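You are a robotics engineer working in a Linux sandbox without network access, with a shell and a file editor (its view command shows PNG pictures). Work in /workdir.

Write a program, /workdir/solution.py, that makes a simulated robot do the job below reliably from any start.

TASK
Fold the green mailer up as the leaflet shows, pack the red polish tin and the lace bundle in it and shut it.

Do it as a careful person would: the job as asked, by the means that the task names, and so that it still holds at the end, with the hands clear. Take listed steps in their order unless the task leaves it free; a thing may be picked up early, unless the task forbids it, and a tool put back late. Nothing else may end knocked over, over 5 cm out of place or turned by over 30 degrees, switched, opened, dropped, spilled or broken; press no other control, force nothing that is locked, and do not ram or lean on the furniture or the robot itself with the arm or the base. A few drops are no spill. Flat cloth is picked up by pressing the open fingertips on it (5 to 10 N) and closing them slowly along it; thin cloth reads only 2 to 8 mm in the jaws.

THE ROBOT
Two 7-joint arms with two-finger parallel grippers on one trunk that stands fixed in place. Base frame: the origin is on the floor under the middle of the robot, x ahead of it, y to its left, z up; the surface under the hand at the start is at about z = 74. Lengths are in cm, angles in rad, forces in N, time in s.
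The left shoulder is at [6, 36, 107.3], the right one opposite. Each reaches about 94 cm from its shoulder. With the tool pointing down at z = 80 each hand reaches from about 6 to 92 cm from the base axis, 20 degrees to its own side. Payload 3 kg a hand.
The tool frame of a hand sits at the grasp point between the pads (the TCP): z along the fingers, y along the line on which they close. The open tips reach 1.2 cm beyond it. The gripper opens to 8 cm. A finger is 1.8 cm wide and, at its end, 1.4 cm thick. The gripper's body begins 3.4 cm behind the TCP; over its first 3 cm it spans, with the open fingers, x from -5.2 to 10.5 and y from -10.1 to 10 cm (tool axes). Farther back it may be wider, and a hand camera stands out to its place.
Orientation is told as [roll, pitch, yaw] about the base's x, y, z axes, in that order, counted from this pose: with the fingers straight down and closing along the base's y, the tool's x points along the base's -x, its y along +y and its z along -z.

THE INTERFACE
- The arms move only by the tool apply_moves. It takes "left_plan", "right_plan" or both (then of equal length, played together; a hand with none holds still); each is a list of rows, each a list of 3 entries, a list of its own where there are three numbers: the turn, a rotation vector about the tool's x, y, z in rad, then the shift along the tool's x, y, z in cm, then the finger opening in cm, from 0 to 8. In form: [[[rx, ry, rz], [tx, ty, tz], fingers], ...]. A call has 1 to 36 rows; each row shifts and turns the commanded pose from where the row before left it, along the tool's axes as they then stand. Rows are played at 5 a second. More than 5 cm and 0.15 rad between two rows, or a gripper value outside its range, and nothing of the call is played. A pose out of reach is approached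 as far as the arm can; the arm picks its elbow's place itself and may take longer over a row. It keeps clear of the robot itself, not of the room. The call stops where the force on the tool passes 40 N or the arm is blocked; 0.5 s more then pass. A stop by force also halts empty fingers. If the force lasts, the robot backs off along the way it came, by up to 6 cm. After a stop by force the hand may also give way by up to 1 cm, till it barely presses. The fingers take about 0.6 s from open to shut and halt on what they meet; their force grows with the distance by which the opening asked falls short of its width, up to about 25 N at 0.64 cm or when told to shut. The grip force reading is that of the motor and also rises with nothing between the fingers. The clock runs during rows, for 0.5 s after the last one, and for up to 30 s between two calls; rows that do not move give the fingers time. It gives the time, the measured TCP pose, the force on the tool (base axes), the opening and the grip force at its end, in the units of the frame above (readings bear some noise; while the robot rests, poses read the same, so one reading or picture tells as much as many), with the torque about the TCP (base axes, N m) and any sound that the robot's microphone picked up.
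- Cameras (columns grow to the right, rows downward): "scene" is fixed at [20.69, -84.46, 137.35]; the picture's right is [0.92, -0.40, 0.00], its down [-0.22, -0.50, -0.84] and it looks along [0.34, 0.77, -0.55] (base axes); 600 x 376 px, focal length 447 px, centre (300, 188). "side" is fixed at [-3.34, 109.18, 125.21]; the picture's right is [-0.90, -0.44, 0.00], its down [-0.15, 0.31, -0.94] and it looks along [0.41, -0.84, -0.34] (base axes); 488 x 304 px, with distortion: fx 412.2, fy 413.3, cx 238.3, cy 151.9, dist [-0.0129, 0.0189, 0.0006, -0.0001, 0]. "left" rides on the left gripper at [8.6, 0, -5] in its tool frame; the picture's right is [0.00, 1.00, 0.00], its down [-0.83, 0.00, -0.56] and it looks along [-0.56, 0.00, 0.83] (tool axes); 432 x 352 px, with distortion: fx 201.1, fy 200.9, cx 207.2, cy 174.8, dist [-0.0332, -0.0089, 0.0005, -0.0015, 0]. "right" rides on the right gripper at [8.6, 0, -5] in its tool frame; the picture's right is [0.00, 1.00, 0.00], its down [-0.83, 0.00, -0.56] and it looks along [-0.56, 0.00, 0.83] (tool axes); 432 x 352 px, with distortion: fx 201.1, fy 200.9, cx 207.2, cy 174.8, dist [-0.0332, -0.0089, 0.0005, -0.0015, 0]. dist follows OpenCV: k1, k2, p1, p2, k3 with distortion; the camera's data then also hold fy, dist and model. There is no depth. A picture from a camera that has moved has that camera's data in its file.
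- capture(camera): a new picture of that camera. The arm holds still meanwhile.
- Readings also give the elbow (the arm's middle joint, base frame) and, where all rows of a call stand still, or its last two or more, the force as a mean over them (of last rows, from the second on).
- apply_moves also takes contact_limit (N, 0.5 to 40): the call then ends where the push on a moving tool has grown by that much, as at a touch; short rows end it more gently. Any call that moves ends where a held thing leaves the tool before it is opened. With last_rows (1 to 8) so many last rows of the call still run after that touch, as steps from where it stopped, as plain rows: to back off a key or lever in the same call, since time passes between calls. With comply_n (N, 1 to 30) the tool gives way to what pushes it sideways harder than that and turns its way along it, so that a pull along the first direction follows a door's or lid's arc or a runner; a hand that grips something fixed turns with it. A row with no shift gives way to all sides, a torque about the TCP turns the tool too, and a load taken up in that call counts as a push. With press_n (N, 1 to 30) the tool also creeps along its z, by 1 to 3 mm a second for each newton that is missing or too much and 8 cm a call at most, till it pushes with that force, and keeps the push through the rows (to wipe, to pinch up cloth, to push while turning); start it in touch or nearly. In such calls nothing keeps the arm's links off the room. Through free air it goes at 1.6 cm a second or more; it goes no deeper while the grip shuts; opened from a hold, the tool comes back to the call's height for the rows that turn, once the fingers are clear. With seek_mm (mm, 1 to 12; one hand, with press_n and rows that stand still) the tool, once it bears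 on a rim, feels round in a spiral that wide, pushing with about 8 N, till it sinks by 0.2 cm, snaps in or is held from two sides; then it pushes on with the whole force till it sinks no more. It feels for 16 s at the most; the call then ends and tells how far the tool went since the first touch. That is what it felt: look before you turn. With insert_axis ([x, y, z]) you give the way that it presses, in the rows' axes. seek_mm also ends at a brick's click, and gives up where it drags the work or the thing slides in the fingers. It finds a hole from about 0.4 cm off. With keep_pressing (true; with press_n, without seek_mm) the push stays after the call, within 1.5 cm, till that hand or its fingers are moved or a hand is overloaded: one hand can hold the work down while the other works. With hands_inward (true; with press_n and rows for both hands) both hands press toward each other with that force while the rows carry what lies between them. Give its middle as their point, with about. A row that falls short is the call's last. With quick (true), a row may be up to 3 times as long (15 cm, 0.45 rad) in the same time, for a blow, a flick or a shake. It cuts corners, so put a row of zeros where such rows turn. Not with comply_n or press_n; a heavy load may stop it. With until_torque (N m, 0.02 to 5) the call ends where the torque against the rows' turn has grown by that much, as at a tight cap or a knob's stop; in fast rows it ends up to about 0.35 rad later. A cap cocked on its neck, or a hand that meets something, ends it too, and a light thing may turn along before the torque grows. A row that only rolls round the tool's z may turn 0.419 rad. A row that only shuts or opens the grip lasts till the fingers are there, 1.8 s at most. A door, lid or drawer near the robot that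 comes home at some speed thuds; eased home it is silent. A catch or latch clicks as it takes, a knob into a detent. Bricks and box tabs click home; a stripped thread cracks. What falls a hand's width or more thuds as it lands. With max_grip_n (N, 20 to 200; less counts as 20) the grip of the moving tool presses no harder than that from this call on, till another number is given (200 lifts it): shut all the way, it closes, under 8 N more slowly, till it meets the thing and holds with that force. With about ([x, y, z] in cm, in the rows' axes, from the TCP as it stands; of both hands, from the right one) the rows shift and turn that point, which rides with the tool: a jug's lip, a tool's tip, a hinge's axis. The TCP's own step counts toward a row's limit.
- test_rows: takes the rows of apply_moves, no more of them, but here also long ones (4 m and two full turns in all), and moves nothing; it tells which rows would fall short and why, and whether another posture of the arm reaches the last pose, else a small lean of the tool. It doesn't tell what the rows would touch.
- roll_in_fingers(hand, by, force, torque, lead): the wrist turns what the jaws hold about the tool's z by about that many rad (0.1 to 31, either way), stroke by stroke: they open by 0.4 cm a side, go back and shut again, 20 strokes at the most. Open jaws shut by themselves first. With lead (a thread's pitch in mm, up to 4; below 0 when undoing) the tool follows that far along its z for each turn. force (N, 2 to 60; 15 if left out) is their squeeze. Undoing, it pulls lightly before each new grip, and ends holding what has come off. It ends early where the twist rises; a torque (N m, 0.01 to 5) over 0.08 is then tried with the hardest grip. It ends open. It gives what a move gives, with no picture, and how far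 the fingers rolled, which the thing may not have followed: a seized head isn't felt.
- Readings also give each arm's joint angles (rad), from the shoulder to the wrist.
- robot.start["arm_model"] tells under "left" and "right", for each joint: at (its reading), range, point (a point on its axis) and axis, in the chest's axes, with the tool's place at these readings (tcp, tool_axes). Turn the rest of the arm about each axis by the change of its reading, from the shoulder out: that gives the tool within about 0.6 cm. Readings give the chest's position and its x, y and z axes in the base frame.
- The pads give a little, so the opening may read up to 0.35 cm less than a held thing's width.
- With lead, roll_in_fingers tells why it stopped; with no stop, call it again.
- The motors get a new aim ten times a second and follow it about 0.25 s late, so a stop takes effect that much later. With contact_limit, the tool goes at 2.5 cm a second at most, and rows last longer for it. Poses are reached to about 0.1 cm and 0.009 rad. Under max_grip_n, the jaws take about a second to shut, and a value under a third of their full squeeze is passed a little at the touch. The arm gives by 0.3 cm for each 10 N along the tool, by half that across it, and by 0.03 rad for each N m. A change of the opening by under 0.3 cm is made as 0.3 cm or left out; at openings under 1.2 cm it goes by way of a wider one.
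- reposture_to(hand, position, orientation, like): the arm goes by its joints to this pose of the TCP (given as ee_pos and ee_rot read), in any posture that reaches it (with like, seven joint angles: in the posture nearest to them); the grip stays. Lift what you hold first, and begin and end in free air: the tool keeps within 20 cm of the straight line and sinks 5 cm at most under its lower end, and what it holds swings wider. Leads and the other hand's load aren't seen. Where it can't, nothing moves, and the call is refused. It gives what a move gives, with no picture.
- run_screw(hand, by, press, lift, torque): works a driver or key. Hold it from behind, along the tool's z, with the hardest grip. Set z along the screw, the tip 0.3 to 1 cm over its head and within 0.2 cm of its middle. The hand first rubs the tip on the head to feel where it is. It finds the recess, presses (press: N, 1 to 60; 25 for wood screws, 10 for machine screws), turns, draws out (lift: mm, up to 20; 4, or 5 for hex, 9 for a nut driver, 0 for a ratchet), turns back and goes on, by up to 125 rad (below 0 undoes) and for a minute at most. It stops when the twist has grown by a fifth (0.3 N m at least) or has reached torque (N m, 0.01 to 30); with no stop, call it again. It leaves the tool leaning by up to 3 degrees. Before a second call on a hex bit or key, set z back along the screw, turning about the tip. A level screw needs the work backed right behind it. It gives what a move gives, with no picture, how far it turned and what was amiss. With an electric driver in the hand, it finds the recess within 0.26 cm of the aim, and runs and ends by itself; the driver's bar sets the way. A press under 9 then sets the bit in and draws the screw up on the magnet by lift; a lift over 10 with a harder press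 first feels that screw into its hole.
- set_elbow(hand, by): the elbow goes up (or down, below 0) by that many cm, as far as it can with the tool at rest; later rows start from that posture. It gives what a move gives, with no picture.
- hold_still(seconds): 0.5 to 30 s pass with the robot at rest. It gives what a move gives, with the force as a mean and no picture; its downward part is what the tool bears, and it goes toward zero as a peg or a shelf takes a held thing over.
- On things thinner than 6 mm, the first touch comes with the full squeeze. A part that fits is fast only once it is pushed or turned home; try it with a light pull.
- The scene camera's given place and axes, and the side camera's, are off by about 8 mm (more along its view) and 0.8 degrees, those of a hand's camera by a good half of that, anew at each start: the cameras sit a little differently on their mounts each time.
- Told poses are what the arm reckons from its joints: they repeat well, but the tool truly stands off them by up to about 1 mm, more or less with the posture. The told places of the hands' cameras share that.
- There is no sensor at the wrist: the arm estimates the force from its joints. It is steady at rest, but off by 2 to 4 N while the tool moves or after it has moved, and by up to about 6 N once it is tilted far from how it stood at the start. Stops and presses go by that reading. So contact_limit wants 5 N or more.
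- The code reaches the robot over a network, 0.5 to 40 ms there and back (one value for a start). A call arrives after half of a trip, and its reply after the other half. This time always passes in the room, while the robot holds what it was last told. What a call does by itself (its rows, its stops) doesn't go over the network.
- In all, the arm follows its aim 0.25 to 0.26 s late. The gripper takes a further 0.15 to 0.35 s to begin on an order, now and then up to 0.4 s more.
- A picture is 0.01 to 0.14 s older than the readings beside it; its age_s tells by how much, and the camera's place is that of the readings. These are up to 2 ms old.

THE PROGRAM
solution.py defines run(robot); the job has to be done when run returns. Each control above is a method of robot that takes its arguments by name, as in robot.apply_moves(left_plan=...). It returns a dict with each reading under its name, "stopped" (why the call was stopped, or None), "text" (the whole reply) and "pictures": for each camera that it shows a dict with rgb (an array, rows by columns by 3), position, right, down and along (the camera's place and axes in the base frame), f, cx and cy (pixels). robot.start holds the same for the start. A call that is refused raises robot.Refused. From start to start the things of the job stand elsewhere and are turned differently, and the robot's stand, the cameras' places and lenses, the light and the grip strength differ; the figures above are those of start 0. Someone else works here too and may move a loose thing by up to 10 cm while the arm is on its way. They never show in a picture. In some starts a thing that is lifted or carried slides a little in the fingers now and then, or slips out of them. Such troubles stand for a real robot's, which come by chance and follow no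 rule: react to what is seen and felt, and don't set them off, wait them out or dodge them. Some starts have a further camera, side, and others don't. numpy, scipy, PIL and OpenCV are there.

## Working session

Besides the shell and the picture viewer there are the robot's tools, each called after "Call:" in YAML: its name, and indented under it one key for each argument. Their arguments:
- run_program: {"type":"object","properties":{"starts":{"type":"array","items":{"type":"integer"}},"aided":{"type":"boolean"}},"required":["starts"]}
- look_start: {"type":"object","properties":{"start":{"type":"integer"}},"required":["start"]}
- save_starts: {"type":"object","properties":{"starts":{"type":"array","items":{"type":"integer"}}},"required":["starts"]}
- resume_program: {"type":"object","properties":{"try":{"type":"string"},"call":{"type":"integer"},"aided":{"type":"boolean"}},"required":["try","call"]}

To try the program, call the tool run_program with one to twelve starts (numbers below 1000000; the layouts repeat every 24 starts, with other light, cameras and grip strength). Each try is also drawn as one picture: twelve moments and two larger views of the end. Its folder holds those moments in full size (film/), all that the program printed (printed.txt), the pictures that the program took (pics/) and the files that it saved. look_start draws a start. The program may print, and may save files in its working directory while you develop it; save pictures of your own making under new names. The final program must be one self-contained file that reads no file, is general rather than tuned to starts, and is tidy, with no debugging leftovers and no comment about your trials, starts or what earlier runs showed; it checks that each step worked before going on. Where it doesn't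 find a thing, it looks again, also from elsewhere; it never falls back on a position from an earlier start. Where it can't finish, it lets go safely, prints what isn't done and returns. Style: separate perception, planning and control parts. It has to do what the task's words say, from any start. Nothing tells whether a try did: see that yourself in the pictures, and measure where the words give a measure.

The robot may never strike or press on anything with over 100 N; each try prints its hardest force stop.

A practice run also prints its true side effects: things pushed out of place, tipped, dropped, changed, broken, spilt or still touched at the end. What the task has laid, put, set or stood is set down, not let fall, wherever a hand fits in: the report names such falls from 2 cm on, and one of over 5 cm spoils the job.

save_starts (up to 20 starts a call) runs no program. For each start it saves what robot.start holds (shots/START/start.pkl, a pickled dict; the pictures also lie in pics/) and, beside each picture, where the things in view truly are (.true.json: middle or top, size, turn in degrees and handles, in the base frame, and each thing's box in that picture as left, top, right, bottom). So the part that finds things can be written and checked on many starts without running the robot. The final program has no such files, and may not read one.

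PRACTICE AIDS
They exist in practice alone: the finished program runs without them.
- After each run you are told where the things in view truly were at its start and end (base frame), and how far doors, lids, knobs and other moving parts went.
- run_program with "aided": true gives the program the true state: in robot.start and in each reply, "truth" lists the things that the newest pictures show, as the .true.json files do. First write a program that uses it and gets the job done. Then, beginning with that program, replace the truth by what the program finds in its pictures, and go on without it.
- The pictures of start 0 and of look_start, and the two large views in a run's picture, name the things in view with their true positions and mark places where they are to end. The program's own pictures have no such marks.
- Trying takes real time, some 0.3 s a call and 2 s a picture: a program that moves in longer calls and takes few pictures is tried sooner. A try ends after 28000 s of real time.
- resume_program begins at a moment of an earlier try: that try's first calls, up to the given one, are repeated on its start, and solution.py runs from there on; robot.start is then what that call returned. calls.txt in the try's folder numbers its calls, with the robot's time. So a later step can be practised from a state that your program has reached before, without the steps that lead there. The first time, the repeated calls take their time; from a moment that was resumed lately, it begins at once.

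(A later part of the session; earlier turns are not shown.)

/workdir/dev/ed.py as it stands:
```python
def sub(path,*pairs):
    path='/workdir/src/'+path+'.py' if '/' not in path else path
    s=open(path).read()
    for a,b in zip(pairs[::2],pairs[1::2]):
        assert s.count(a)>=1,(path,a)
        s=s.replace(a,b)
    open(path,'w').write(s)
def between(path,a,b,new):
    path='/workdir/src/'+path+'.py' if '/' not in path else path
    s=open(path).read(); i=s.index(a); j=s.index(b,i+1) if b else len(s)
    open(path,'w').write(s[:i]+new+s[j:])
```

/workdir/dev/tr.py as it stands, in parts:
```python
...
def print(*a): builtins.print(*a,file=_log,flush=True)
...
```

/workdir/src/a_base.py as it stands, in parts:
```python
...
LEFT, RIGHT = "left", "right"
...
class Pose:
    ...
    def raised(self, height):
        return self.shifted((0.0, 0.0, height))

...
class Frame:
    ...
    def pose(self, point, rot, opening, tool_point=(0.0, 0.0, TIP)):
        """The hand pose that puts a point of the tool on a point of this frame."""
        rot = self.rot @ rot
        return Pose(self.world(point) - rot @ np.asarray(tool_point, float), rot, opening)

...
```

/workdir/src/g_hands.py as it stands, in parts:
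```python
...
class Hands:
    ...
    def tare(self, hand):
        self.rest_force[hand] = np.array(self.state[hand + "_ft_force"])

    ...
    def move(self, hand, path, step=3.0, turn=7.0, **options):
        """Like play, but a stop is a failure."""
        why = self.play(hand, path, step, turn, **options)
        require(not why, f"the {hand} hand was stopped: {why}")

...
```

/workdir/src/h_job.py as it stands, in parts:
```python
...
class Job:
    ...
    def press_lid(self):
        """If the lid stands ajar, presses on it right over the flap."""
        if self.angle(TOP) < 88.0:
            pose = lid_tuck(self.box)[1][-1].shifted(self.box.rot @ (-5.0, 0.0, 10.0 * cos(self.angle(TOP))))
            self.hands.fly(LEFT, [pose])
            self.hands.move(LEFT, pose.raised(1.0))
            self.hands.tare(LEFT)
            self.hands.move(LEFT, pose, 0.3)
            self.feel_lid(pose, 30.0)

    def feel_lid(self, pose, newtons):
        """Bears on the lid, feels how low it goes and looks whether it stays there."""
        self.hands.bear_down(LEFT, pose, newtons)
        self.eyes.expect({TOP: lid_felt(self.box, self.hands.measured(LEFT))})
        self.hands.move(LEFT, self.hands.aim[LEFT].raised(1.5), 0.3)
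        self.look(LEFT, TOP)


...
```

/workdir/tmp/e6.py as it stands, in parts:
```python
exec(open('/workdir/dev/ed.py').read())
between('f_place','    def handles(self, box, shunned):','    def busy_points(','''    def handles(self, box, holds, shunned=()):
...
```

```bash
cd /workdir && python3 - <<'E'
exec(open('dev/ed.py').read())
sub('h_job','''            self.hands.move(LEFT, pose.raised(1.0))
            self.hands.tare(LEFT)
            self.hands.move(LEFT, pose, 0.3)
            self.feel_lid(pose, 30.0)''','''            self.hands.move(LEFT, pose.raised(1.6))
            self.hands.tare(LEFT)
            self.hands.move(LEFT, pose.raised(0.6), 0.3)
            self.feel_lid(pose, 30.0)''')
E
cat src/*.py > tmp/all.py; python3 -m pyflakes tmp/all.py 2>&1 | head; awk 'length>120{print FILENAME":"FNR": "length}' src/*.py; python3 - <<'E'
import ast,re
s=open('/workdir/tmp/all.py').read(); t=ast.parse(s)
names=set()
for n in ast.walk(t):
    if isinstance(n,(ast.FunctionDef,ast.ClassDef)): names.add(n.name)
    if isinstance(n,ast.Name) and isinstance(n.ctx,ast.Store): names.add(n.id)
    if isinstance(n,ast.Attribute) and isinstance(n.ctx,ast.Store): names.add(n.attr)
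    if isinstance(n,ast.alias): names.add(n.asname or n.name)
print([n for n in sorted(names) if len(re.findall(r'\b'+re.escape(n)+r'\b',s))<2])
for f in ast.walk(t):
    if isinstance(f,ast.FunctionDef):
        st={n.id for n in ast.walk(f) if isinstance(n,ast.Name) and isinstance(n.ctx,ast.Store)}|{a.arg for a in f.args.args}
        ld={n.id for n in ast.walk(f) if isinstance(n,ast.Name) and isinstance(n.ctx,ast.Load)}
        if st-ld-{'_','self'}: print(f.name,st-ld-{'_','self'})
E
sed -n 80,201p src/a_base.py; cat src/b_model.py src/c_site.py; sed -n 140,250p src/c_zeyes.py
```

```text
python3.13: No module named pyflakes
src/c_zeyes.py:47: 125
src/d_arm.py:100: 121
src/f_place.py:32: 121
src/f_place.py:120: 124
src/g_hands.py:38: 123
['least_squares']
fold_ears {'hands'}
    """Rotation matrix about a unit axis."""
    x, y, z = axis
    k = np.array([[0.0, -z, y], [z, 0.0, -x], [-y, x, 0.0]])
    return np.eye(3) + sin(deg) * k + (1.0 - cos(deg)) * k @ k


def yaw(deg):
    return spin((0, 0, 1), deg)


def rotvec(matrix):
    return cv2.Rodrigues(matrix)[0][:, 0]


def turned(vector):
    """The rotation matrix of a rotation vector."""
    return cv2.Rodrigues(vector)[0]


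def down(camera_heading):
    """Tool pointing down, with its camera toward this heading."""
    return yaw(camera_heading - 180.0) @ TOOL_DOWN


def lean(heading, deg):
    """Rotation that tips the top of the tool toward this heading."""
    return spin(toward(heading + 90.0), deg)


def pad(rot, opening, heading):
    """Tool coordinates of the end of the pad on the finger that lies toward this heading."""
    return np.array([0.0, np.sign(rot[:, 1] @ toward(heading)) * opening / 2.0, TIP])


class Pose:
    """Where a hand is to be: TCP position, tool axes and finger opening."""

    def __init__(self, position, rot, opening):
        self.p, self.rot, self.opening = np.array(position, float), rot, float(opening)

    def shifted(self, shift):
        return Pose(self.p + shift, self.rot, self.opening)

    def raised(self, height):
        return self.shifted((0.0, 0.0, height))

    def backed(self, distance):
        return self.shifted(-distance * self.rot[:, 2])

    def opened(self, opening):
        return Pose(self.p, self.rot, opening)

    def hull(self):
        return HAND_HULL @ self.rot.T + self.p

    def touches(self, points):
        """Whether the hand meets any of these points on its way here along its fingers."""
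        x, y, z = ((points - self.p) @ self.rot).T
        return any(np.any((x0 < x) & (x < x1) & (abs(y) < y1) & (z < z1)) for x0, x1, y1, z1 in HAND_PARTS)

    def over(self, height):
        """Raised until no part of the hand is lower than this height."""
        return self.raised(max(0.0, height - self.hull()[:, 2].min()))

    def blend(self, other, share):
        turn = turned(rotvec(self.rot.T @ other.rot) * share)
        return Pose(self.p + (other.p - self.p) * share, self.rot @ turn, other.opening)

    def steps_to(self, other, step, turn):
        angle = np.degrees(np.linalg.norm(rotvec(self.rot.T @ other.rot)))
        return int(max(1, np.ceil(max(np.linalg.norm(other.p - self.p) / step, angle / turn) - 1e-6)))


def dense(start, path, step, turn):
    """The poses from start along a path, no farther apart than step and turn."""
    poses = []
    for goal in path:
        count = start.steps_to(goal, step, turn)
        poses += [start.blend(goal, (i + 1) / count) for i in range(count)]
        start = goal
    return poses


class Frame:
    """A frame that stands on the table."""

    def __init__(self, x, y, heading):
        self.origin, self.heading, self.rot = np.array([x, y, TABLE]), float(heading), yaw(heading)

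    def world(self, points):
        return np.asarray(points, float) @ self.rot.T + self.origin

    def local(self, points):
        return (np.asarray(points, float) - self.origin) @ self.rot

    def shifted(self, x, y, turn=0.0):
        return Frame(*self.world((x, y, 0.0))[:2], self.heading + turn)

    def blend(self, other, share):
        return Frame(*(self.origin + (other.origin - self.origin) * share)[:2],
                     self.heading + wrap(other.heading - self.heading) * share)

    def distance(self, other, radius=10.0):
        """About how far a point at this radius moves between the two frames."""
        turn = np.radians(wrap(other.heading - self.heading))
        return float(np.hypot(np.linalg.norm(other.origin - self.origin), radius * turn))

    def pose(self, point, rot, opening, tool_point=(0.0, 0.0, TIP)):
        """The hand pose that puts a point of the tool on a point of this frame."""
        rot = self.rot @ rot
        return Pose(self.world(point) - rot @ np.asarray(tool_point, float), rot, opening)

    def carried(self, pose, goal):
        """A hand pose that moves along when this frame moves to the goal frame."""
        return Pose(goal.world(self.local(pose.p)), goal.rot @ self.rot.T @ pose.rot, pose.opening)

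    def tilted(self, pose, heading, offset, deg):
        """A hand pose turned about a line on the table, so that what lies toward heading rises."""
        turn, pivot = lean(self.heading + heading, -deg), self.world(offset * toward(heading))
        return Pose(pivot + turn @ (pose.p - pivot), turn @ pose.rot, pose.opening)


# ========================================================================= the mailer's shape

CARD = 0.3                                          # thickness; the creases lie in its middle
AXIS = CARD / 2.0
FRONT_EDGE, BASE_X, LID_X, FLAP_X, FLAP_EDGE = 11.9, 5.65, 11.95, 22.92, 28.5
WING_Y, EAR_Y, BASE_Y, TOP_Y, INNER_Y, SIDE_EDGE = 8.72, 9.49, 9.83, 16.12, 16.8, 22.8
RIM = LID_X - BASE_X + AXIS                         # height of the lid's crease on the folded box
LID = FLAP_X - LID_X
FRONT, BACK, TOP, FLAP = "front wall", "back wall", "lid", "tuck flap"
FRONT_EAR, BACK_EAR, OUTER, RIDGE, INNER, WING = (
    {1: "left " + name, -1: "right " + name}
    for name in ("front ear", "back ear", "outer wall", "wall top", "inner wall", "lid wing"))


def rectangle(x0, x1, y0, y1):
    return [(x0, y0), (x1, y0), (x1, y1), (x0, y1)]


def blank_panels():
    """name: (parent, a point on the crease, heading away from it, convex outline), parents first."""
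    flap = [(FLAP_X, 8.25), (26.6, 8.25), (27.8, 7.8), (FLAP_EDGE + 0.05, 6.6)]
    ear = [(0.3, 0.0), (0.3, 4.8), (0.7, 5.2), (4.5, 5.2), (5.85, 2.7), (6.05, 0.0)]
    wing = [(12.1, WING_Y), (12.65, 10.3), (13.7, 11.6), (15.2, 12.9), (17.0, 14.05), (20.35, 14.05), (22.2, WING_Y)]
    inner = [(-5.35, INNER_Y), (5.35, INNER_Y), (5.02, SIDE_EDGE + 0.15), (-5.02, SIDE_EDGE + 0.15)]
    panels = {
        "base": (None, (0.0, 0.0), 0, rectangle(-BASE_X, BASE_X, -BASE_Y, BASE_Y)),
        FRONT: ("base", (-BASE_X, 0.0), 180, rectangle(-FRONT_EDGE, -BASE_X, -EAR_Y, EAR_Y)),
        BACK: ("base", (BASE_X, 0.0), 0, rectangle(BASE_X, LID_X, -EAR_Y, EAR_Y)),
        TOP: (BACK, (LID_X, 0.0), 0, rectangle(LID_X, FLAP_X, -WING_Y, WING_Y)),
        FLAP: (TOP, (FLAP_X, 0.0), 0, flap + [(x, -y) for x, y in flap[::-1]])}
    for side in (1, -1):
        for name, parent, crease, outline in (
                (FRONT_EAR, FRONT, EAR_Y, [(-BASE_X - x, EAR_Y + y) for x, y in ear]),
                (BACK_EAR, BACK, EAR_Y, [(BASE_X + x, EAR_Y + y) for x, y in ear]),
                (OUTER, "base", BASE_Y, rectangle(-5.7, 5.7, BASE_Y, TOP_Y)),
                (RIDGE, OUTER[side], TOP_Y, rectangle(-5.35, 5.35, TOP_Y, INNER_Y)),
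                (INNER, RIDGE[side], INNER_Y, inner),
                (WING, TOP, WING_Y, wing)):
            panels[name[side]] = (parent, (0.0, side * crease), 90 * side, [(x, side * y) for x, y in outline])
    return panels


PANELS = blank_panels()


def panel_faces(angles):
    """name: the corners of the panel's inner and outer face in the mailer's frame, folded by these angles."""
    moves, faces = {None: (np.eye(3), np.zeros(3))}, {}
    for name, (parent, crease, heading, outline) in PANELS.items():
        rot, shift = moves[parent]
        turn, pivot = lean(heading, -angles.get(name, 0.0)), np.array([*crease, AXIS])
        moves[name] = rot @ turn, shift + rot @ (pivot - turn @ pivot)
        corners = np.array([[(x, y, z) for x, y in outline] for z in (CARD, 0.0)])
        faces[name] = corners @ moves[name][0].T + moves[name][1]
    return faces


class Site:
    """The table's top (least and greatest x and y) and the frame at the foot of the leaflet's face."""

    LEAFLET_HALF, LEAFLET_DEPTH, LEAFLET_HEIGHT, LEAFLET_LEAN = 21.0, 19.3, 26.5, 27.0

    def __init__(self, low, high, leaflet):
        self.low, self.high, self.leaflet = np.array(low, float), np.array(high, float), leaflet

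    @classmethod
    def leaflet_corners(cls, leaflet):
        """The corners of the leaflet's face, then those of its stand."""
        half, high = cls.LEAFLET_HALF, cls.LEAFLET_HEIGHT
        back = high * sin(cls.LEAFLET_LEAN) / cos(cls.LEAFLET_LEAN)
        return leaflet.world([(0, -half, 0), (0, half, 0), (back, half, high), (back, -half, high),
                              (cls.LEAFLET_DEPTH, -half, 0), (cls.LEAFLET_DEPTH, half, 0)])

    def inset(self, point):
        """How far a point lies inside the table's edges."""
        return float(min(*(point[:2] - self.low), *(self.high - point[:2])))

    def leaflet_gap(self, points):
        """How near the nearest of some points comes to the leaflet."""
        x, y, z = self.leaflet.local(points).T
        gaps = np.array([z * sin(self.LEAFLET_LEAN) - x * cos(self.LEAFLET_LEAN), x - self.LEAFLET_DEPTH,
                         np.abs(y) - self.LEAFLET_HALF, z - self.LEAFLET_HEIGHT])
        return float((np.linalg.norm(np.maximum(gaps, 0.0), axis=0) + np.minimum(gaps.max(axis=0), 0.0)).min())


                   (5.1, -0.75)], [(0.2, 0.96, 0.8), (0.6, 1, 1), (1.1, 1, 1), (1.6, 0.9, 0.75)])}


def cost(misfit, scale):
    return float(np.mean(np.log1p((misfit / scale) ** 2)))


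def settle(misfit, prior, spread, scales, start=None):
    """The values near a prior that make a misfit small. Rays that miss by more than a scale count less and less."""
    values, spread = np.array(prior if start is None else start, float), np.array(spread, float)
    for scale in scales:
        now = misfit(values)
        slopes = np.array([misfit(values + 0.01 * step) - now for step in np.diag(spread)]) / 0.01
        weighted = slopes / (8.0 * (scale ** 2 + now ** 2))     # neighbouring rays err alike
        values -= spread * np.linalg.solve(weighted @ slopes.T + np.eye(len(values)),
                                           weighted @ now + (values - prior) / spread)
    return values


class Eyes:
    """Keeps track of the table, the mailer with all its angles and the loose things, by the hands' cameras."""

    COARSE, FINE = (2.0, 2.0, 1.0, 1.0, 0.5), (0.4, 0.3, 0.2, 0.15, 0.1, 0.1, 0.08)

    def __init__(self, robot):
        self.robot, self.cameras = robot, {hand: Camera() for hand in OTHER}
        self.site, self.box, self.things = None, None, {}
        self.angles, self.moved = {name: 0.0 for name in PANELS if name != "base"}, set()

    def shoot(self, hand, opening):
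        return Picture(self.robot.capture(camera=hand)["pictures"][hand], self.cameras[hand], opening)

    # ------------------------------------------------------------------------------------- the site

    def find_site(self, pictures):
        """The table ends where, seen from above, the wood gives out."""
        xs, ys = np.arange(0.0, 130.0, 0.5), np.arange(-90.0, 90.0, 0.5)
        grid = np.stack(np.broadcast_arrays(xs[:, None], ys, TABLE), axis=-1)
        top = np.any([picture.from_above(picture.wood | picture.green, grid) for picture in pictures], axis=0)

        def ends(along, share):
            run = along[blobs(share[None] > 0.35, 1)[0][0]]
            return run[0], run[-1]

        require(top.mean() > 0.1, "the table is not in sight")
        near, far = ends(xs, top[:, abs(ys - 15.0) < 25.0].mean(axis=1))
        right, left = ends(ys, top[abs(xs - near - 15.0) < 12.0].mean(axis=0))
        self.site = Site((near, right), (far, left), self.find_leaflet(pictures))

    def find_leaflet(self, pictures):
        """Its face is the largest bright patch that stands on the wood."""
        sights, centres = [], []
        for picture in pictures:
            bright = (picture.light > 0.25) & (picture.yellowness < -0.17) & picture.free
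            face = grown(grown(bright, 3), -3)
            for blob in blobs(face, 2500)[:1]:
                near = grown(blob, 40)
                sights.append(Sight(picture, -0.15 - picture.yellowness, blob & bright, picture.wood & near, 7))
                centres.append(picture.on_table(blob, 8.0))
        require(sights, "the leaflet is not in sight")
        x, y, _ = np.median(np.vstack(centres), axis=0)
        face = np.array([[Site.leaflet_corners(Frame(0, 0, 0))[:4] - (0, 0, TABLE)] * 2])
        starts = itertools.product(x + np.arange(-16, 9, 4), y + np.arange(-16, 17, 4), range(-30, 31, 10))
        return self.best_place(lambda place: place.world(face), sights, starts)[1]

    def best_place(self, plates, sights, starts):
        """The misfit and the place of a rigid shape that suit some sights best."""
        def misfit(values):
            shape = plates(Frame(*values))
            return np.concatenate([sight.misfit(shape) for sight in sights])

        starts = sorted(starts, key=lambda values: cost(misfit(values), 2.0))[:8]
        fits = [settle(misfit, values, (8, 8, 30), self.COARSE + self.FINE[:3]) for values in starts]
        best = min(fits, key=lambda values: cost(misfit(values), 0.3))
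        return misfit(best), Frame(*best[:2], wrap(best[2]))

    # ----------------------------------------------------------------------------------- the mailer

    def off_leaflet(self, picture):
        return ~grown(picture.covered(Site.leaflet_corners(self.site.leaflet)), 3)

    def mailer_sight(self, picture):
        around = sum(blobs(~picture.green, 2500), np.zeros_like(picture.wood))      # not what shows through its slots
        return Sight(picture, -0.26 - picture.redness, picture.green & self.off_leaflet(picture),
                     picture.wood & around, 9)

    def find_mailer(self, pictures):
        sights = [self.mailer_sight(picture) for picture in pictures]
        green = np.vstack([picture.on_table(picture.green & self.off_leaflet(picture), 2.0) for picture in pictures])
        require(len(green) > 500, "the mailer is not in sight")
        shape = mailer_plates(Frame(0, 0, 0), self.angles) - (0, 0, TABLE)
        middle, centre = np.median(green, axis=0), shape.mean(axis=(0, 1, 2))
        starts = [(*(middle + (x, y, 0) - yaw(heading) @ centre)[:2], heading)
                  for x in (-6, -2, 2, 6) for y in (-6, -2, 2, 6) for heading in range(-180, 180, 15)]
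        self.box = self.best_place(lambda place: place.world(shape), sights, starts)[1]

    def calibrate(self, pictures):
        """Learns how the cameras sit from views of the flat blank. Tells whether they all agree."""
        sights, cameras = [self.mailer_sight(picture) for picture in pictures], list(self.cameras.values())

        def misfits(values):
            self.box, cameras[0].mount, cameras[1].mount = Frame(*values[:3]), values[3:9], values[9:]
            plates = mailer_plates(self.box, self.angles)
            return [sight.misfit(plates) for sight in sights]

        prior = np.r_[self.box.origin[:2], self.box.heading, np.zeros(12)]
        spread = np.r_[3.0, 3.0, 5.0, np.tile([0.01, 0.01, 0.01, 0.5, 0.5, 0.8], 2)]
        values = settle(lambda values: np.concatenate(misfits(values)), prior, spread, self.COARSE[2:] + self.FINE)
        return all(np.mean(abs(misfit) > 0.4) < 0.1 for misfit in misfits(values))

    def expect(self, angles):
```

```bash
cd /workdir && cat src/d_arm.py; sed -n 30,258p src/e_fold.py
```

```text
# ============================================================================ planning: arms

CROSS = np.cross(np.eye(3)[:, None], np.eye(3))      # the cross product as a tensor
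DAMPING = 1e-3 * np.eye(6)


class Kinematics:
    """One arm, from the model that the robot tells at the start."""

    def __init__(self, start, hand):
        model = start["arm_model"][hand]
        axes, chest = np.array(start["chest axes"]).T, np.array(start["chest position"])
        self.zero, self.limits = np.array(model["at"]), np.array(model["range"])
        self.lines, self.twists = [], []
        for point, axis in zip(model["point"] @ axes.T + chest, model["axis"] @ axes.T):
            axis, twist = axis / np.linalg.norm(axis), np.zeros((4, 4))
            twist[:3] = np.c_[np.cross(np.eye(3), axis), np.cross(point, axis)]
            self.lines.append(np.array([(*point, 1.0), (*axis, 0.0)]).T)
            self.twists.append((twist, twist @ twist))
        self.tcp, self.tool = axes @ model["tcp"] + chest, axes @ np.array(model["tool_axes"]).T
        self.hand, self.shoulder = hand, self.lines[1][:3, 0]

    def extension(self, pose):
        """How far out from the shoulder the wrist is, seen from above."""
        return float(np.hypot(*(pose.p - WRIST * pose.rot[:, 2] - self.shoulder)[:2]))

    def room_for(self, other, pose):
        """How far the other hand is to its own side of this arm, which reaches to a pose. Seen from above."""
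        line, offset = (pose.p - self.shoulder)[:2], (other.p - self.shoulder)[:2]
        if offset @ line > line @ line:
            return float(np.linalg.norm(offset - line))
        return SIDE_OF[self.hand] * (line[1] * offset[0] - line[0] * offset[1]) / np.linalg.norm(line)

    def parked(self, pose):
        """The pose with this orientation that has the wrist over the parking place."""
        return Pose(np.add(PARK[self.hand], (0.0, 0.0, WRIST)), pose.rot, pose.opening).backed(-WRIST)

    def way_up(self, pose):
        """The poses by which the hand leaves a pose upward. Near its shoulder it has to go outward as well."""
        cramped = 37.0 - self.extension(pose)
        if cramped < 0.0:
            return [pose.over(OVERHEAD)]
        outward = toward(bearing(self.parked(pose).p - pose.p))
        return [pose.over(TABLE + 11.0), pose.over(OVERHEAD).shifted(1.2 * cramped * outward)]

    def eased(self, pose):
        """A pose a little higher, and nearer to the middle of the arm's reach."""
        outward = toward(bearing(pose.backed(WRIST).p - self.shoulder))
        return pose.shifted(5.0 * np.sign(50.0 - self.extension(pose)) * outward).raised(1.5)

    def forward(self, q):
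        """The TCP, the tool's axes, and for each joint a point on its axis and that axis."""
        move, placed = np.eye(4), []
        for angle, (across, square), line in zip(q - self.zero, self.twists, self.lines):
            placed.append(move @ line)
            move = move + move @ (math.sin(angle) * across + (1.0 - math.cos(angle)) * square)
        points, axes = np.array(placed)[:, :3].transpose(2, 0, 1)
        return move[:3, :3] @ self.tcp + move[:3, 3], move[:3, :3] @ self.tool, points, axes

    def solve(self, pose, q, rounds=8, swivel=None):
        """Least joint motion from q to the pose; with swivel, the elbow is drawn that far out."""
        for i in range(rounds):
            p, rot, points, axes = self.forward(q)
            error = np.concatenate([(pose.p - p) / 30.0, rotvec(pose.rot @ rot.T)])
            steering = swivel is not None and i < rounds - 6
            if error @ error < 1e-6 and not steering:
                break
            jac = np.concatenate([np.einsum("ijk,nj,nk->in", CROSS, axes, (p - points) / 30.0), axes.T])
            inverse = np.linalg.solve(jac @ jac.T + DAMPING, jac).T
            step = inverse @ error
            if steering:
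                step += (np.eye(7)[2] - inverse @ jac[:, 2]) * (swivel - q[2])
            q = (q + step * min(1.0, 0.5 / (abs(step).max() + 1e-9))).clip(*self.limits.T)
        return q, math.sqrt(error @ error), points

    def ease(self, q, points, pose):
        """How far a posture is from joint limits, singularities, the robot's body, and a low or inward elbow."""
        limit = np.minimum(q - self.limits[:, 0], self.limits[:, 1] - q).min()
        _, outward, up = (points[3] - points[0]) * (1, SIDE_OF[self.hand], 1)
        body = min(4.0 * (2.88 - q[3]), (self.extension(pose) - 22.0) / 8.0)
        return min(limit + 0.25, 0.8 * q[5], 0.5 * (q[3] - 0.4), body, (up + 10.0) / 25.0, (outward + 25.0) / 25.0)

    def follow(self, q, poses):
        """The worst ease along a path that is tracked from q, and the last posture."""
        worst = 9.0
        for pose in poses:
            q, error, points = self.solve(pose, q)
            worst = min(worst, self.ease(q, points, pose) if error < 4e-3 else -error)
            if worst < 0.0:
                break
        return worst, q

    def posture_for(self, path):
        """How well the arm can follow a path (below 0: not at all), and the parked posture in which to set out."""
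        way = self.way_up(path[0])[::-1]
        legs = (dense(self.parked(path[0]), [self.parked(path[0]), way[0]], 8.0, 20.0),
                dense(way[0], way[1:] + path[:1], 8.0, 20.0), dense(path[0], path, 8.0, 20.0))
        best = (-9.0, None)
        for low, swivel, (roll, twist) in itertools.product((2, 1), (1.1, 0.7, 0.2), ((-1, -2.4), (-1, 0.6), (1, -0.8))):
            before, after = sum(legs[:low], []), sum(legs[low:], [])
            seed = np.array([0.2 - 0.5 * swivel, 0.4 + 0.6 * swivel, swivel, 2.0, roll * swivel, 1.1, twist])
            q = self.solve(before[-1], seed, 24, swivel)[0]
            score = self.follow(q, after)[0]
            if score > best[0] + 0.02:
                on_the_way, q = self.follow(q, before[::-1])
                best = max(best, (min(score, 1.5 * on_the_way), q), key=lambda option: option[0])
            if best[0] > 0.45:
                break
        return best


    def span(self, near, far, pitch=0.0):
        """The end of each pad on its point."""
        gap = (far[0] - near[0], near[1] - far[1])
        return self.far(far, bearing(gap), np.hypot(*gap), TIP, pitch)

    def pinch(self, point, deg, opening=0.0, pitch=0.0):
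        """The TCP on a point of a panel that stands at this angle."""
        return self.far(point, 90.0 - deg, 0.0, 0.0, pitch).opened(opening)

    def felt(self, pose, opening):
        """The point at which the outer pad of a hand pose ends."""
        offset = self.box.local(pose.p + pose.rot @ (0.0, self.outer * opening / 2.0, TIP)) - self.origin
        return offset @ self.out, offset @ self.up


def arc(radius, deg):
    """A point of a panel that is folded up about a crease on the table."""
    return polar((0.0, AXIS), radius, deg)


def skin(radius, deg, crease=(0.0, 0.0), gap=0.0):
    """A point on the outer face of a panel that is folded inward from upright."""
    return polar(polar(crease, radius, 90.0 + deg), AXIS + gap, deg)


def resting_on(box, point, camera, opening, leaning):
    """The open finger tips on a flat panel, the tool leaning toward a heading."""
    rot = lean(leaning, 15.0) @ down(camera)
    return box.pose((*point, CARD + 0.88 * sin(15.0)), rot, opening)


class HandleFold:
    """Lifts an inner wall off the table by the friction of a pad on its edge; it then serves as a handle."""

    EDGE, ROLL = SIDE_EDGE - INNER_Y, 2.6

    def __init__(self, box, side, camera=180, holder_camera=-90):
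        self.cut = cut = Section.level(box, 90 * side, INNER_Y, 0.0, camera)
        self.holder = resting_on(box, (0.0, -side * (3.0 if holder_camera < 0 else 6.0)),
                                 holder_camera * side, 5.6, -90 * side)
        self.start = self.at(0.9, 1.0)
        self.rise = [self.at(-0.18 - up * up / 22.0, up, 3.0 * up) for up in (0.5, 1.0, 1.5, 2.0, 2.5, 3.0)]
        self.rise.append(cut.far((4.6, 3.8), 20))
        self.hook = [cut.far(point, 25) for point in ((7.5, 6.0), (7.5, 0.75), (5.45, 0.75), *(
            arc(5.45, deg) for deg in (16, 26, 36)))]
        self.close = [cut.far((3.8, 4.5), 28), cut.far(arc(5.7, 55), 35)
                      ] + [cut.far(arc(4.6, 55), 35, opening, 0.0) for opening in (8, 6.5, 5, 3.5, 2)]
        self.grip = cut.pinch(polar((0.0, 0.75), 4.3, 55), 55)

    def at(self, beyond, up, roll=0.0):
        """The outer pad this far beyond the edge."""
        return self.cut.far((self.EDGE + beyond, up), self.ROLL + roll)


class BackFold:
    """Folds the back wall by the lid, which the left hand takes from behind."""

    LEVER, PRESS = FLAP_EDGE - BASE_X, 5.7      # from the back crease to the flap's end and to where it is pressed

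    def __init__(self, box):
        self.box, self.cut = box, Section.level(box, 0, BASE_X, -1.5, 90)
        hook = [self.cut.far(arc(self.LEVER - 0.1, deg), 25, 8.0, -0.3) for deg in range(5, 66, 6)]
        self.start = self.cut.far((self.LEVER + 2.0, 2.1), 25, 8.0, -0.3)
        self.stroke = hook + [self.cut.far(arc(self.LEVER - 1.5, deg), 90 - deg) for deg in (71, 77, 83, 89)]
        self.unhook = self.stroke[:4:-1] + [self.cut.far(arc(self.LEVER + 2.0, 28), 25, 8.0, -0.3)]
        self.holder = resting_on(box, (0.0, -18.6), -90, 7.0, -90)

    def tilt(self, grip):
        return self.box.tilted(grip, 0, -FRONT_EDGE, 5.5)

    def push(self, radius, deg):
        """The shut fingers on the outside of the back wall and the lid."""
        point = polar(arc(radius, deg), AXIS, deg - 90.0)
        return self.cut.far(point, np.clip(160.0 - deg, 0.0, 28.0), -2.0 * FINGER).opened(0.0)

    def swing(self, begin):
        return [self.push(self.LEVER - 1.3 - min(deg, 90) / 180.0, deg) for deg in (*np.arange(begin, 130, 6), 132)]

    def slide(self):
        return [self.push(radius, 132) for radius in (self.LEVER - 1.8, 17.0, 12.0, 8.0, self.PRESS)]

    def path(self, begin):
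        return [self.push(self.LEVER + 2.0, begin)] + self.swing(begin) + self.slide() + [self.push(self.PRESS, 175)]

    def angle_felt(self, pose):
        out, up = self.cut.felt(pose, -2.0 * FINGER)
        return bearing((out, up - AXIS)) % 360.0 + 1.7


class FrontFold:
    """Takes the front wall while the blank is tilted about the back crease, and folds it up."""

    TILT = 36

    def __init__(self, box):
        self.box, self.cut = box, Section.level(box, 180, BASE_X, -5.5, 90)
        self.catch = self.at(14, self.TILT)
        self.approach = [self.catch.opened(5.0).backed(6.0), self.catch.opened(5.0)]
        self.lower = [self.at(14 + 1.25 * (self.TILT - tilt), tilt) for tilt in range(self.TILT - 6, -1, -6)]
        self.fold = [self.at(deg) for deg in (68, 76, 84, 92, 100, 108, 115)]

    def at(self, deg, tilt=0.0):
        return self.tilt(self.cut.pinch(arc(4.35, deg), deg), tilt)

    def tilt(self, pose, deg):
        return self.box.tilted(pose, 180, -BASE_X, deg)

    def path(self):
        return self.approach + self.lower + self.fold

    def retreat(self, grip):
        """The way by which the right hand leaves the tilted handle."""
        free = grip.opened(5.0)
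        return [free] * 3 + [free.backed(3.5), free.backed(3.5).shifted(self.box.rot @ (-1.5, -7.0, 5.0))]


def front_grip(box, hand, deg=90.0):
    """A pinch on the front wall near the hand's own end of it, steep enough for the hand to clear the table."""
    side, deg = SIDE_OF[hand], max(deg, 60.0)
    return Section.level(box, 180, BASE_X, -7.0 * side, 90 * side).pinch(arc(4.35, deg), deg, pitch=12.0)


def side_grip(box, hand):
    """A pinch on the finished side wall, leaning away from the lid and just clear of the front wall."""
    return box.pose((-2.9, EAR_Y * SIDE_OF[hand], 5.2), lean(180, 27) @ down(180), 0.0, (0.0, 0.0, 0.0))


def lid_nudge(box, side):
    """The open fingers astride the top of the upright lid, by the X of the far pad. The back wall follows the lid."""
    cut = Section.level(box, 0, 0.0, 4.0 * side, 90 * side)
    return lambda x: cut.far((x, 21.0), 0.0)


def back_ear_hook(box, side, ear=-25.0):
    """The first fold of a back ear from this angle, with the hand leaning clear of the lid and its wing."""
    path, behind = [], max(8.7, 7.5 - 5.2 * sin(ear))
    for x, y, z, opening, tilt in ((behind, 18.0, 7.2, 8, 9), (behind, 13.2, 3.8, 8, 9), (6.0, 13.1, 3.8, 8, 4),
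                                   (3.6, 12.6, 3.8, 6, 0), (2.3, 11.0, 3.8, 4, 0), (2.0, 9.5, 3.8, 3, 0)):
        rot = lean(180, tilt) @ lean(90 * side, 56) @ down(-90 * side)
        path.append(box.pose((x, side * y, z), rot, opening, pad(rot, opening, 0)))
    return path, [path[-1].backed(8.0).raised(2.0)]


def ear_sweep(box, side, back):
    """One finger sweeps an ear far into the box, so that it springs back to square. The way in and out."""
    rot, end = lean(180, 33 if back else 0) @ down(180), 1 if back else -1

    def finger(x, y):
        opening = np.clip(20.0 - 2.0 * y, 0.0, 8.0)
        return box.pose((end * x, side * y, 3.8 if back else 3.3), rot, opening,
                        pad(rot, opening + FINGER, -90 * side))

    way = [(2.4, 15.5)] if back else [(8.8, 13.3), (5.5, 13.6), (3.4, 12.8), (2.5, 11.0)]
    path = [finger(*point) for point in way + [(2.45, 10.0), (2.5, 7.6), (3.5, 6.3)]]
    return [path[0].backed(6.0)] + path, [path[-2], path[-3], finger(2.4, 12.0), finger(2.4, 12.0).backed(6.0)]


class SideFold:
    """Raises an outer wall, rolls the inner wall over the ears and presses its tabs home."""

    WALL, RIDGE_WIDTH, GRIP = TOP_Y - BASE_Y, INNER_Y - TOP_Y, 5.1

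    def __init__(self, box, side):
        self.cut = cut = Section.level(box, 90 * side, BASE_Y, side, 180)
        self.hook = [cut.far((15.0, 1.6), 38), cut.far((11.0, 1.6), 38)]
        tip = polar((6.9, 0.7), self.GRIP - TIP, 53)
        self.close = [cut.far((10.2, 2.5), 37, 6.5)] + [cut.far(tip, 35, opening) for opening in (4.5, 3.0, 1.5)]
        self.grip = self.pinch(0.0, 55, 3)
        self.crease = [self.pinch(0.0, 64, 2), self.pinch(0.2, 73, 1)
                       ] + [self.pinch(1.0, deg, 0, 17) for deg in (82, 90, 98, 106)]
        held = polar(arc(self.WALL + self.RIDGE_WIDTH, 87), self.GRIP - 0.2 - TIP, 112)
        self.bend = [cut.far(held, -22, opening) for opening in (1.5, 3.0, 5.0)]
        self.bend += [cut.far((-1.0, 9.5), 5, 5.0), cut.far((-1.3, 8.6), 24, 5.0)]
        self.bend += [cut.far((-1.7, 8.1), 38, opening) for opening in (5, 4, 3, 2, 1, 0, 0, 0)]
        self.bend += [cut.near((-1.1, 7.95), 22, 0.0)]
        self.straddle = [cut.near((-0.4, 7.85), 8, opening) for opening in (0, 2, 4, 6, 7.5, 7.5, 7.5)]
        self.straddle += [cut.span((near, 7.8), far) for near, far in (
            (-0.5, (5.8, 3.7)), (-0.8, (4.4, 3.8)), (-1.3, (3.0, 4.5)), (-1.8, (1.6, 5.15)), (-2.1, (0.7, 5.25)))]
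        self.roll = [cut.span(self.face(deg, radius, ridge), (out, up)) for deg, radius, ridge, out, up in (
            (90, 2.8, 22, 0.4, 5.3), (110, 3.3, 24, 0.3, 5.0), (130, 3.8, 26, 0.25, 4.5),
            (145, 4.2, 30, 0.2, 3.5), (158, 4.3, 40, 0.2, 2.95), (168, 4.1, 50, 0.2, 2.85))]
        self.clamp = cut.near((-0.8, 2.6), 0, 0.92)

    def pinch(self, deeper, deg, wall, ridge=20):
        """A pinch on the inner wall as it points at deg."""
        crease = polar(arc(self.WALL, wall), self.RIDGE_WIDTH, wall + ridge)
        return self.cut.pinch(polar(crease, self.GRIP - deeper, deg), deg)

    def face(self, deg, radius, ridge):
        """A point on the outside of the inner wall, rolled by deg over the upright outer wall."""
        return skin(radius, deg, polar(arc(self.WALL, 90), self.RIDGE_WIDTH, 90 + ridge))

    def lift(self, begin):
        """The pinch swings the outer wall up from an angle."""
        return [self.pinch(0.2, deg, wall, ridge) for wall, deg, ridge in (
            (0, 92, 15), (0, 80, 12), (15, 82, 8), (30, 86, 6), (45, 91, 5), (60, 97, 4), (75, 104, 4), (87, 112, 4)
        ) if wall >= min(begin, 87)]

    def scoop(self, begin):
        """The open fingers lift the outer wall from an angle, its inner wall being folded over already."""
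        path = [self.cut.far(arc(5.4, deg), 38) for deg in np.linspace(np.clip(begin - 12, 14, 60), 85, 8)]
        return [path[0].backed(5.0)] + path

    def path(self):
        return self.hook + self.close + self.crease + self.lift(0) + self.bend + self.straddle + self.roll


def flap_grip(box, lid, deg):
    """The left hand's pinch on the end of the tuck flap, from the side."""
    cut = Section(box, (BASE_X, 7.4, RIM), (1, 0, 0), (0, 0, 1), (0, -1, 0))
    return cut.pinch(polar(polar((0, 0), LID, 90 + lid), 4.4, 90 + lid + deg), 90 + lid + deg, pitch=-76.0)


def wing_fold(box, side):
    """Pushes a wing in from behind, straddles wing and lid, and squeezes the wing flat on the lid."""
    cut, pitch = Section(box, (BASE_X, WING_Y * side, 12.6), (1, 0, 0), (0, side, 0), (0, 0, 1)), 15.0
    push = [cut.near((3.0, 4.0), 40, 0.0, pitch)] + [
        cut.near(skin(radius, deg, (-give, 0.0)), roll, 0.0, pitch) for deg, radius, give, roll in (
            (0, 4.0, 0.0, 40), (20, 3.8, 0.3, 40), (40, 3.4, 0.5, 35), (60, 2.8, 0.4, 22), (78, 2.3, 0.2, 8))]
    touch = skin(2.3, 80)
    straddle = [cut.near(touch, 6, min(opening, 5.0), pitch) for opening in np.arange(0.5, 6.1, 0.5)
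                ] + [cut.span(touch, (2.0, -1.0), pitch), cut.span(skin(2.5, 88), (0.9, -1.4), pitch)]
    squeeze = [cut.span(skin(radius, deg), (0.2, up), pitch) for deg, radius, up in (
        (100, 2.7, -1.6), (115, 2.9, -2.0), (130, 3.1, -2.5), (145, 3.2, -2.9), (160, 3.2, -3.1))
    ] + [cut.far((AXIS, -3.2), 0, opening, TIP, pitch) for opening in (0.9, 0.5)]
    return push, straddle, squeeze
```

```bash
cd /workdir && sed -n 149,300p src/f_place.py; sed -n 330,340p src/h_job.py
```

```text
    def ease(self, work, needed=0.0):
        """The worst ease of the arms over some work, less near the leaflet; below 0 where it cannot be done."""
        paths = [self.arms[hand].way_up(path[0])[::-1] + path for hand, path in work]
        hulls = [pose.hull() for path in paths for pose in dense(path[0], path, 5.0, 20.0)]
        worst = 0.125 * (self.site.leaflet_gap(np.vstack(hulls)) - 1.0)
        for hand, path in work:
            if worst < needed:
                break
            worst = min(worst, self.arms[hand].posture_for(path)[0])
        return worst

    def place(self, stage, here, shunned=()):
        """Where to do a stage: here if that will do, or else near the place that suits the arms. Not by some points."""
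        work, best_place, angles = STAGES[stage]
        grid = itertools.product(range(-15, 16, 3), range(-18, 31, 3), range(-50, 21, 5))
        places = [Frame(*best_place.origin[:2] + (x, y), best_place.heading + turn) for x, y, turn in grid]
        places.sort(key=lambda p: p.distance(best_place, 25.0) + 1.5 * max(0.0, 12.0 - self.site.inset(p.origin)))
        best = (0.0, None)
        for count, place in enumerate([here] * (here.distance(best_place, 25.0) < 12.0) + places):
            if best[0] > self.GOOD * (1.0 - count / len(places)):
                break
            if (self.site.inset(place.origin) > 7.0 and self.site.leaflet_gap(footprint(place, angles)) > 3.0
                    and not any(crowds(place, point) for point in shunned)):
                ease = self.ease(work(place), best[0])
                for off in (1.0, -1.0):             # the mailer never gets there exactly
                    if ease > best[0]:
                        ease = min(ease, 4.0 * self.ease(work(place.shifted(0.7 * off, -0.7 * off, 1.5 * off))))
                if ease > best[0]:
                    best = (ease, place)
        require(best[1], "there is no room on the table for the work")
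        return best[1]

    def routes(self, box, goal, angles):
        """The ways, as frames, by which the mailer gets to a goal without brushing the leaflet."""
        needed = min(2.8, *(self.site.leaflet_gap(footprint(end, angles)) for end in (box, goal))) - 0.3
        pivots = [goal.origin + (x, y, 0) for x, y in ((0, 0), (0, 8), (8, 0), (0, 16), (8, 10), (8, -10), (16, 0))]
        turns = [[Frame(x, y, box.heading), Frame(x, y, goal.heading)] for x, y, _ in pivots]
        for stops in [[]] + [[start.blend(end, 0.5)] for start, end in turns[:2]] + turns:
            legs = zip([box] + stops, stops + [goal])
            frames = [a.blend(b, share) for a, b in legs
                      for share in np.linspace(0.0, 1.0, 2 + int(a.distance(b, 25.0) / 4.0))[1:]]
            if all(self.site.leaflet_gap(footprint(frame, angles)) > needed and self.site.inset(frame.origin) > 4.0
                   for frame in frames[::-1]):
                yield frames

    def route(self, box, goal, angles):
        frames = next(self.routes(box, goal, angles), None)
        require(frames, "the mailer cannot be brought past the leaflet")
        return frames

    def handles(self, box, holds, shunned=()):
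        """The ways (a hold, and the heading of the other hand's camera) to take the flat blank, with their merit."""
        ways = []
        for hold in holds:
            hand, options = hold[0], []
            for way in (hold + (-90,), hold + (90,)):
                fold = HandleFold(box, *way[1:])
                room = min(self.arms[hand].room_for(fold.holder, fold.start),
                           self.arms[OTHER[hand]].room_for(fold.start, fold.holder))
                if room > 6.0 and self.site.inset(fold.start.p) > -3.0:
                    work = [(hand, [fold.start, fold.grip]), (OTHER[hand], [fold.holder])]
                    ease = min(self.ease(work), (room - 5.0) / 25.0, self.GOOD)
                    options.append((ease * (1.0 if way[3] < 0 else 0.7) - 0.12 * shunned.count(way), way))
            ways += sorted(options)[-1:]
        return sorted(ways, reverse=True)

    def haul(self, box, ways, goal, angles, needed):
        """One of some ways to take the blank, and a route along which that hand gets it to a goal; or None."""
        for merit, way in ways:
            hand, fold = way[0], HandleFold(box, *way[1:])
            if merit > needed and self.ease([(hand, [box.carried(fold.grip, goal)])], needed) > needed:
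                for route in itertools.islice(self.routes(box, goal, angles), 6):
                    drag = [fold.start, fold.grip] + [box.carried(fold.grip, frame) for frame in route]
                    if self.ease([(hand, drag)], needed) > needed:
                        return way, route
        return None

    def next_haul(self, box, goal, angles, shunned):
        """To the goal by the usual hold; else to where that is possible; else as far round as can be."""
        turn = wrap(goal.heading - box.heading)
        stops = [Frame(*goal.origin[:2] + spot, goal.heading - np.sign(turn) * short)
                 for spot in itertools.product((0, 6, -5, 12), (0, 8, -8, 16))
                 for short in (*range(-15, int(abs(turn)), 15), abs(turn))]
        stops.sort(key=lambda stop: stop.distance(goal, 35.0))

        def hauls(ways):
            for needed in (0.15, 0.02):
                yield self.haul(box, [way for way in ways if way[1][:3] == HOLDS[0]], goal, angles, needed)
            for needed, stop in itertools.product((0.15, 0.05), stops):
                if self.haul(stop, self.handles(stop, HOLDS[:1]), goal, angles, needed):
                    yield self.haul(box, ways, stop, angles, needed)
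            for needed, stop in itertools.product((0.15, 0.02), stops):
                if stop.distance(box) > 4.0:
                    yield self.haul(box, ways, stop, angles, needed)

        for failed in [shunned] + [()] * bool(shunned):
            for haul in filter(None, hauls(self.handles(box, HOLDS, failed))):
                return haul
        raise Failure("neither hand can take the blank")

    def busy_points(self, route, places, angles, way=None):
        """Points low over the table that the mailer and the hands pass, along a route and until the box is packed."""
        points, box = [footprint(frame, angles) for frame in route], route[-1]
        if way:
            points += [HandleFold(frame, *way[1:]).grip.hull() for frame in route]
            points += [HandleFold(route[0], *way[1:]).start.hull()]
        for stage, place in places.items():
            angles = {**angles, **STAGES[stage][2]}
            points += [footprint(frame, angles) for frame in self.route(box, place, angles)]
            points += [pose.hull() for _, path in STAGES[stage][0](place) for pose in path]
            box = place
        points = np.vstack(points + [surroundings(box)])
        return points[points[:, 2] < TABLE + 4.5, :2]

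    def transfer(self, name, place, way, packing, obstacles=np.zeros((0, 3))):
        """How easily a loose thing can be taken along a way, by which hand and with which grasp."""
        hands = [hand for hand in OTHER if SIDE_OF[hand] * place.origin[1] > -12.0]
        hands.sort(key=lambda hand: -SIDE_OF[hand] * place.origin[1])
        turns = (0, 180) if name == LACE else (0, 45, -45, 90, -90, 180)
        best = (0.0, None, None)
        for tilt, hand, turn in itertools.product((0,) if packing else (0, 22), hands, turns):
            style = (turn, OFFSET[name] * packing, tilt)
            grip = grasp(name, place, *style)
            if grip.touches(obstacles):
                continue
            ease = self.ease([(hand, [grip.raised(9.0), grip] + way(hand, grip))], best[0])
            if ease > best[0]:
                best = (ease, hand, style)
            if ease > self.GOOD:
                break
        return best

    def parking(self, name, place, busy, box, obstacles):
        """The nearest place for a loose thing that is clear of some points, and from which it can be packed."""
        spots = np.array(list(itertools.product(range(28, 75, 3), range(-57, 61, 3), (TABLE,))))
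        spots = [spot for spot in spots[np.argsort(np.linalg.norm(spots - place.origin, axis=1))]
                 if self.site.inset(spot) > 8.0 and self.site.leaflet_gap(spot[None]) > 13.0
                 and np.linalg.norm(busy - spot[:2], axis=1).min() > RADIUS[name] + 5.0
                 and all(np.linalg.norm((spot - arm.shoulder)[:2]) > 30.0 for arm in self.arms.values())]
        best = (0.0, None)
        for spot in spots[:12] + spots[12:60:4]:
            ease = self.transfer(name, Frame(*spot[:2], place.heading), lambda hand, grip: packing_way(
                box, name, SIDE_OF[hand], grip, OFFSET[name]), True)[0]
            if ease > best[0]:
                ease = min(ease, self.transfer(
                    name, place, lambda hand, grip: parking_way(spot, grip), False, obstacles)[0])
                best = max(best, (ease, spot), key=lambda option: option[0])
            if best[0] > self.GOOD:
                break
        require(best[0] > 0.0, f"there is no free place for the {name}")
        return best[1]

            self.sweep(hand, *back_ear_hook(self.box, side, self.angle(BACK_EAR[side])))
            self.eyes.expect({BACK_EAR[side]: 55})
        self.sweep(hand, *ear_sweep(self.box, side, False))
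        self.sweep(hand, *ear_sweep(self.box, side, True))
        self.eyes.expect({FRONT_EAR[side]: 82, BACK_EAR[side]: 80})
        self.look(hand, BACK, FRONT_EAR[side], BACK_EAR[side], pose=ear_view(self.box, side))

    def sweep(self, hand, way_in, way_out):
        self.hands.fly(hand, way_in)
        self.hands.move(hand, way_in[0])
        self.hands.move(hand, way_in[1], 1.5)
```

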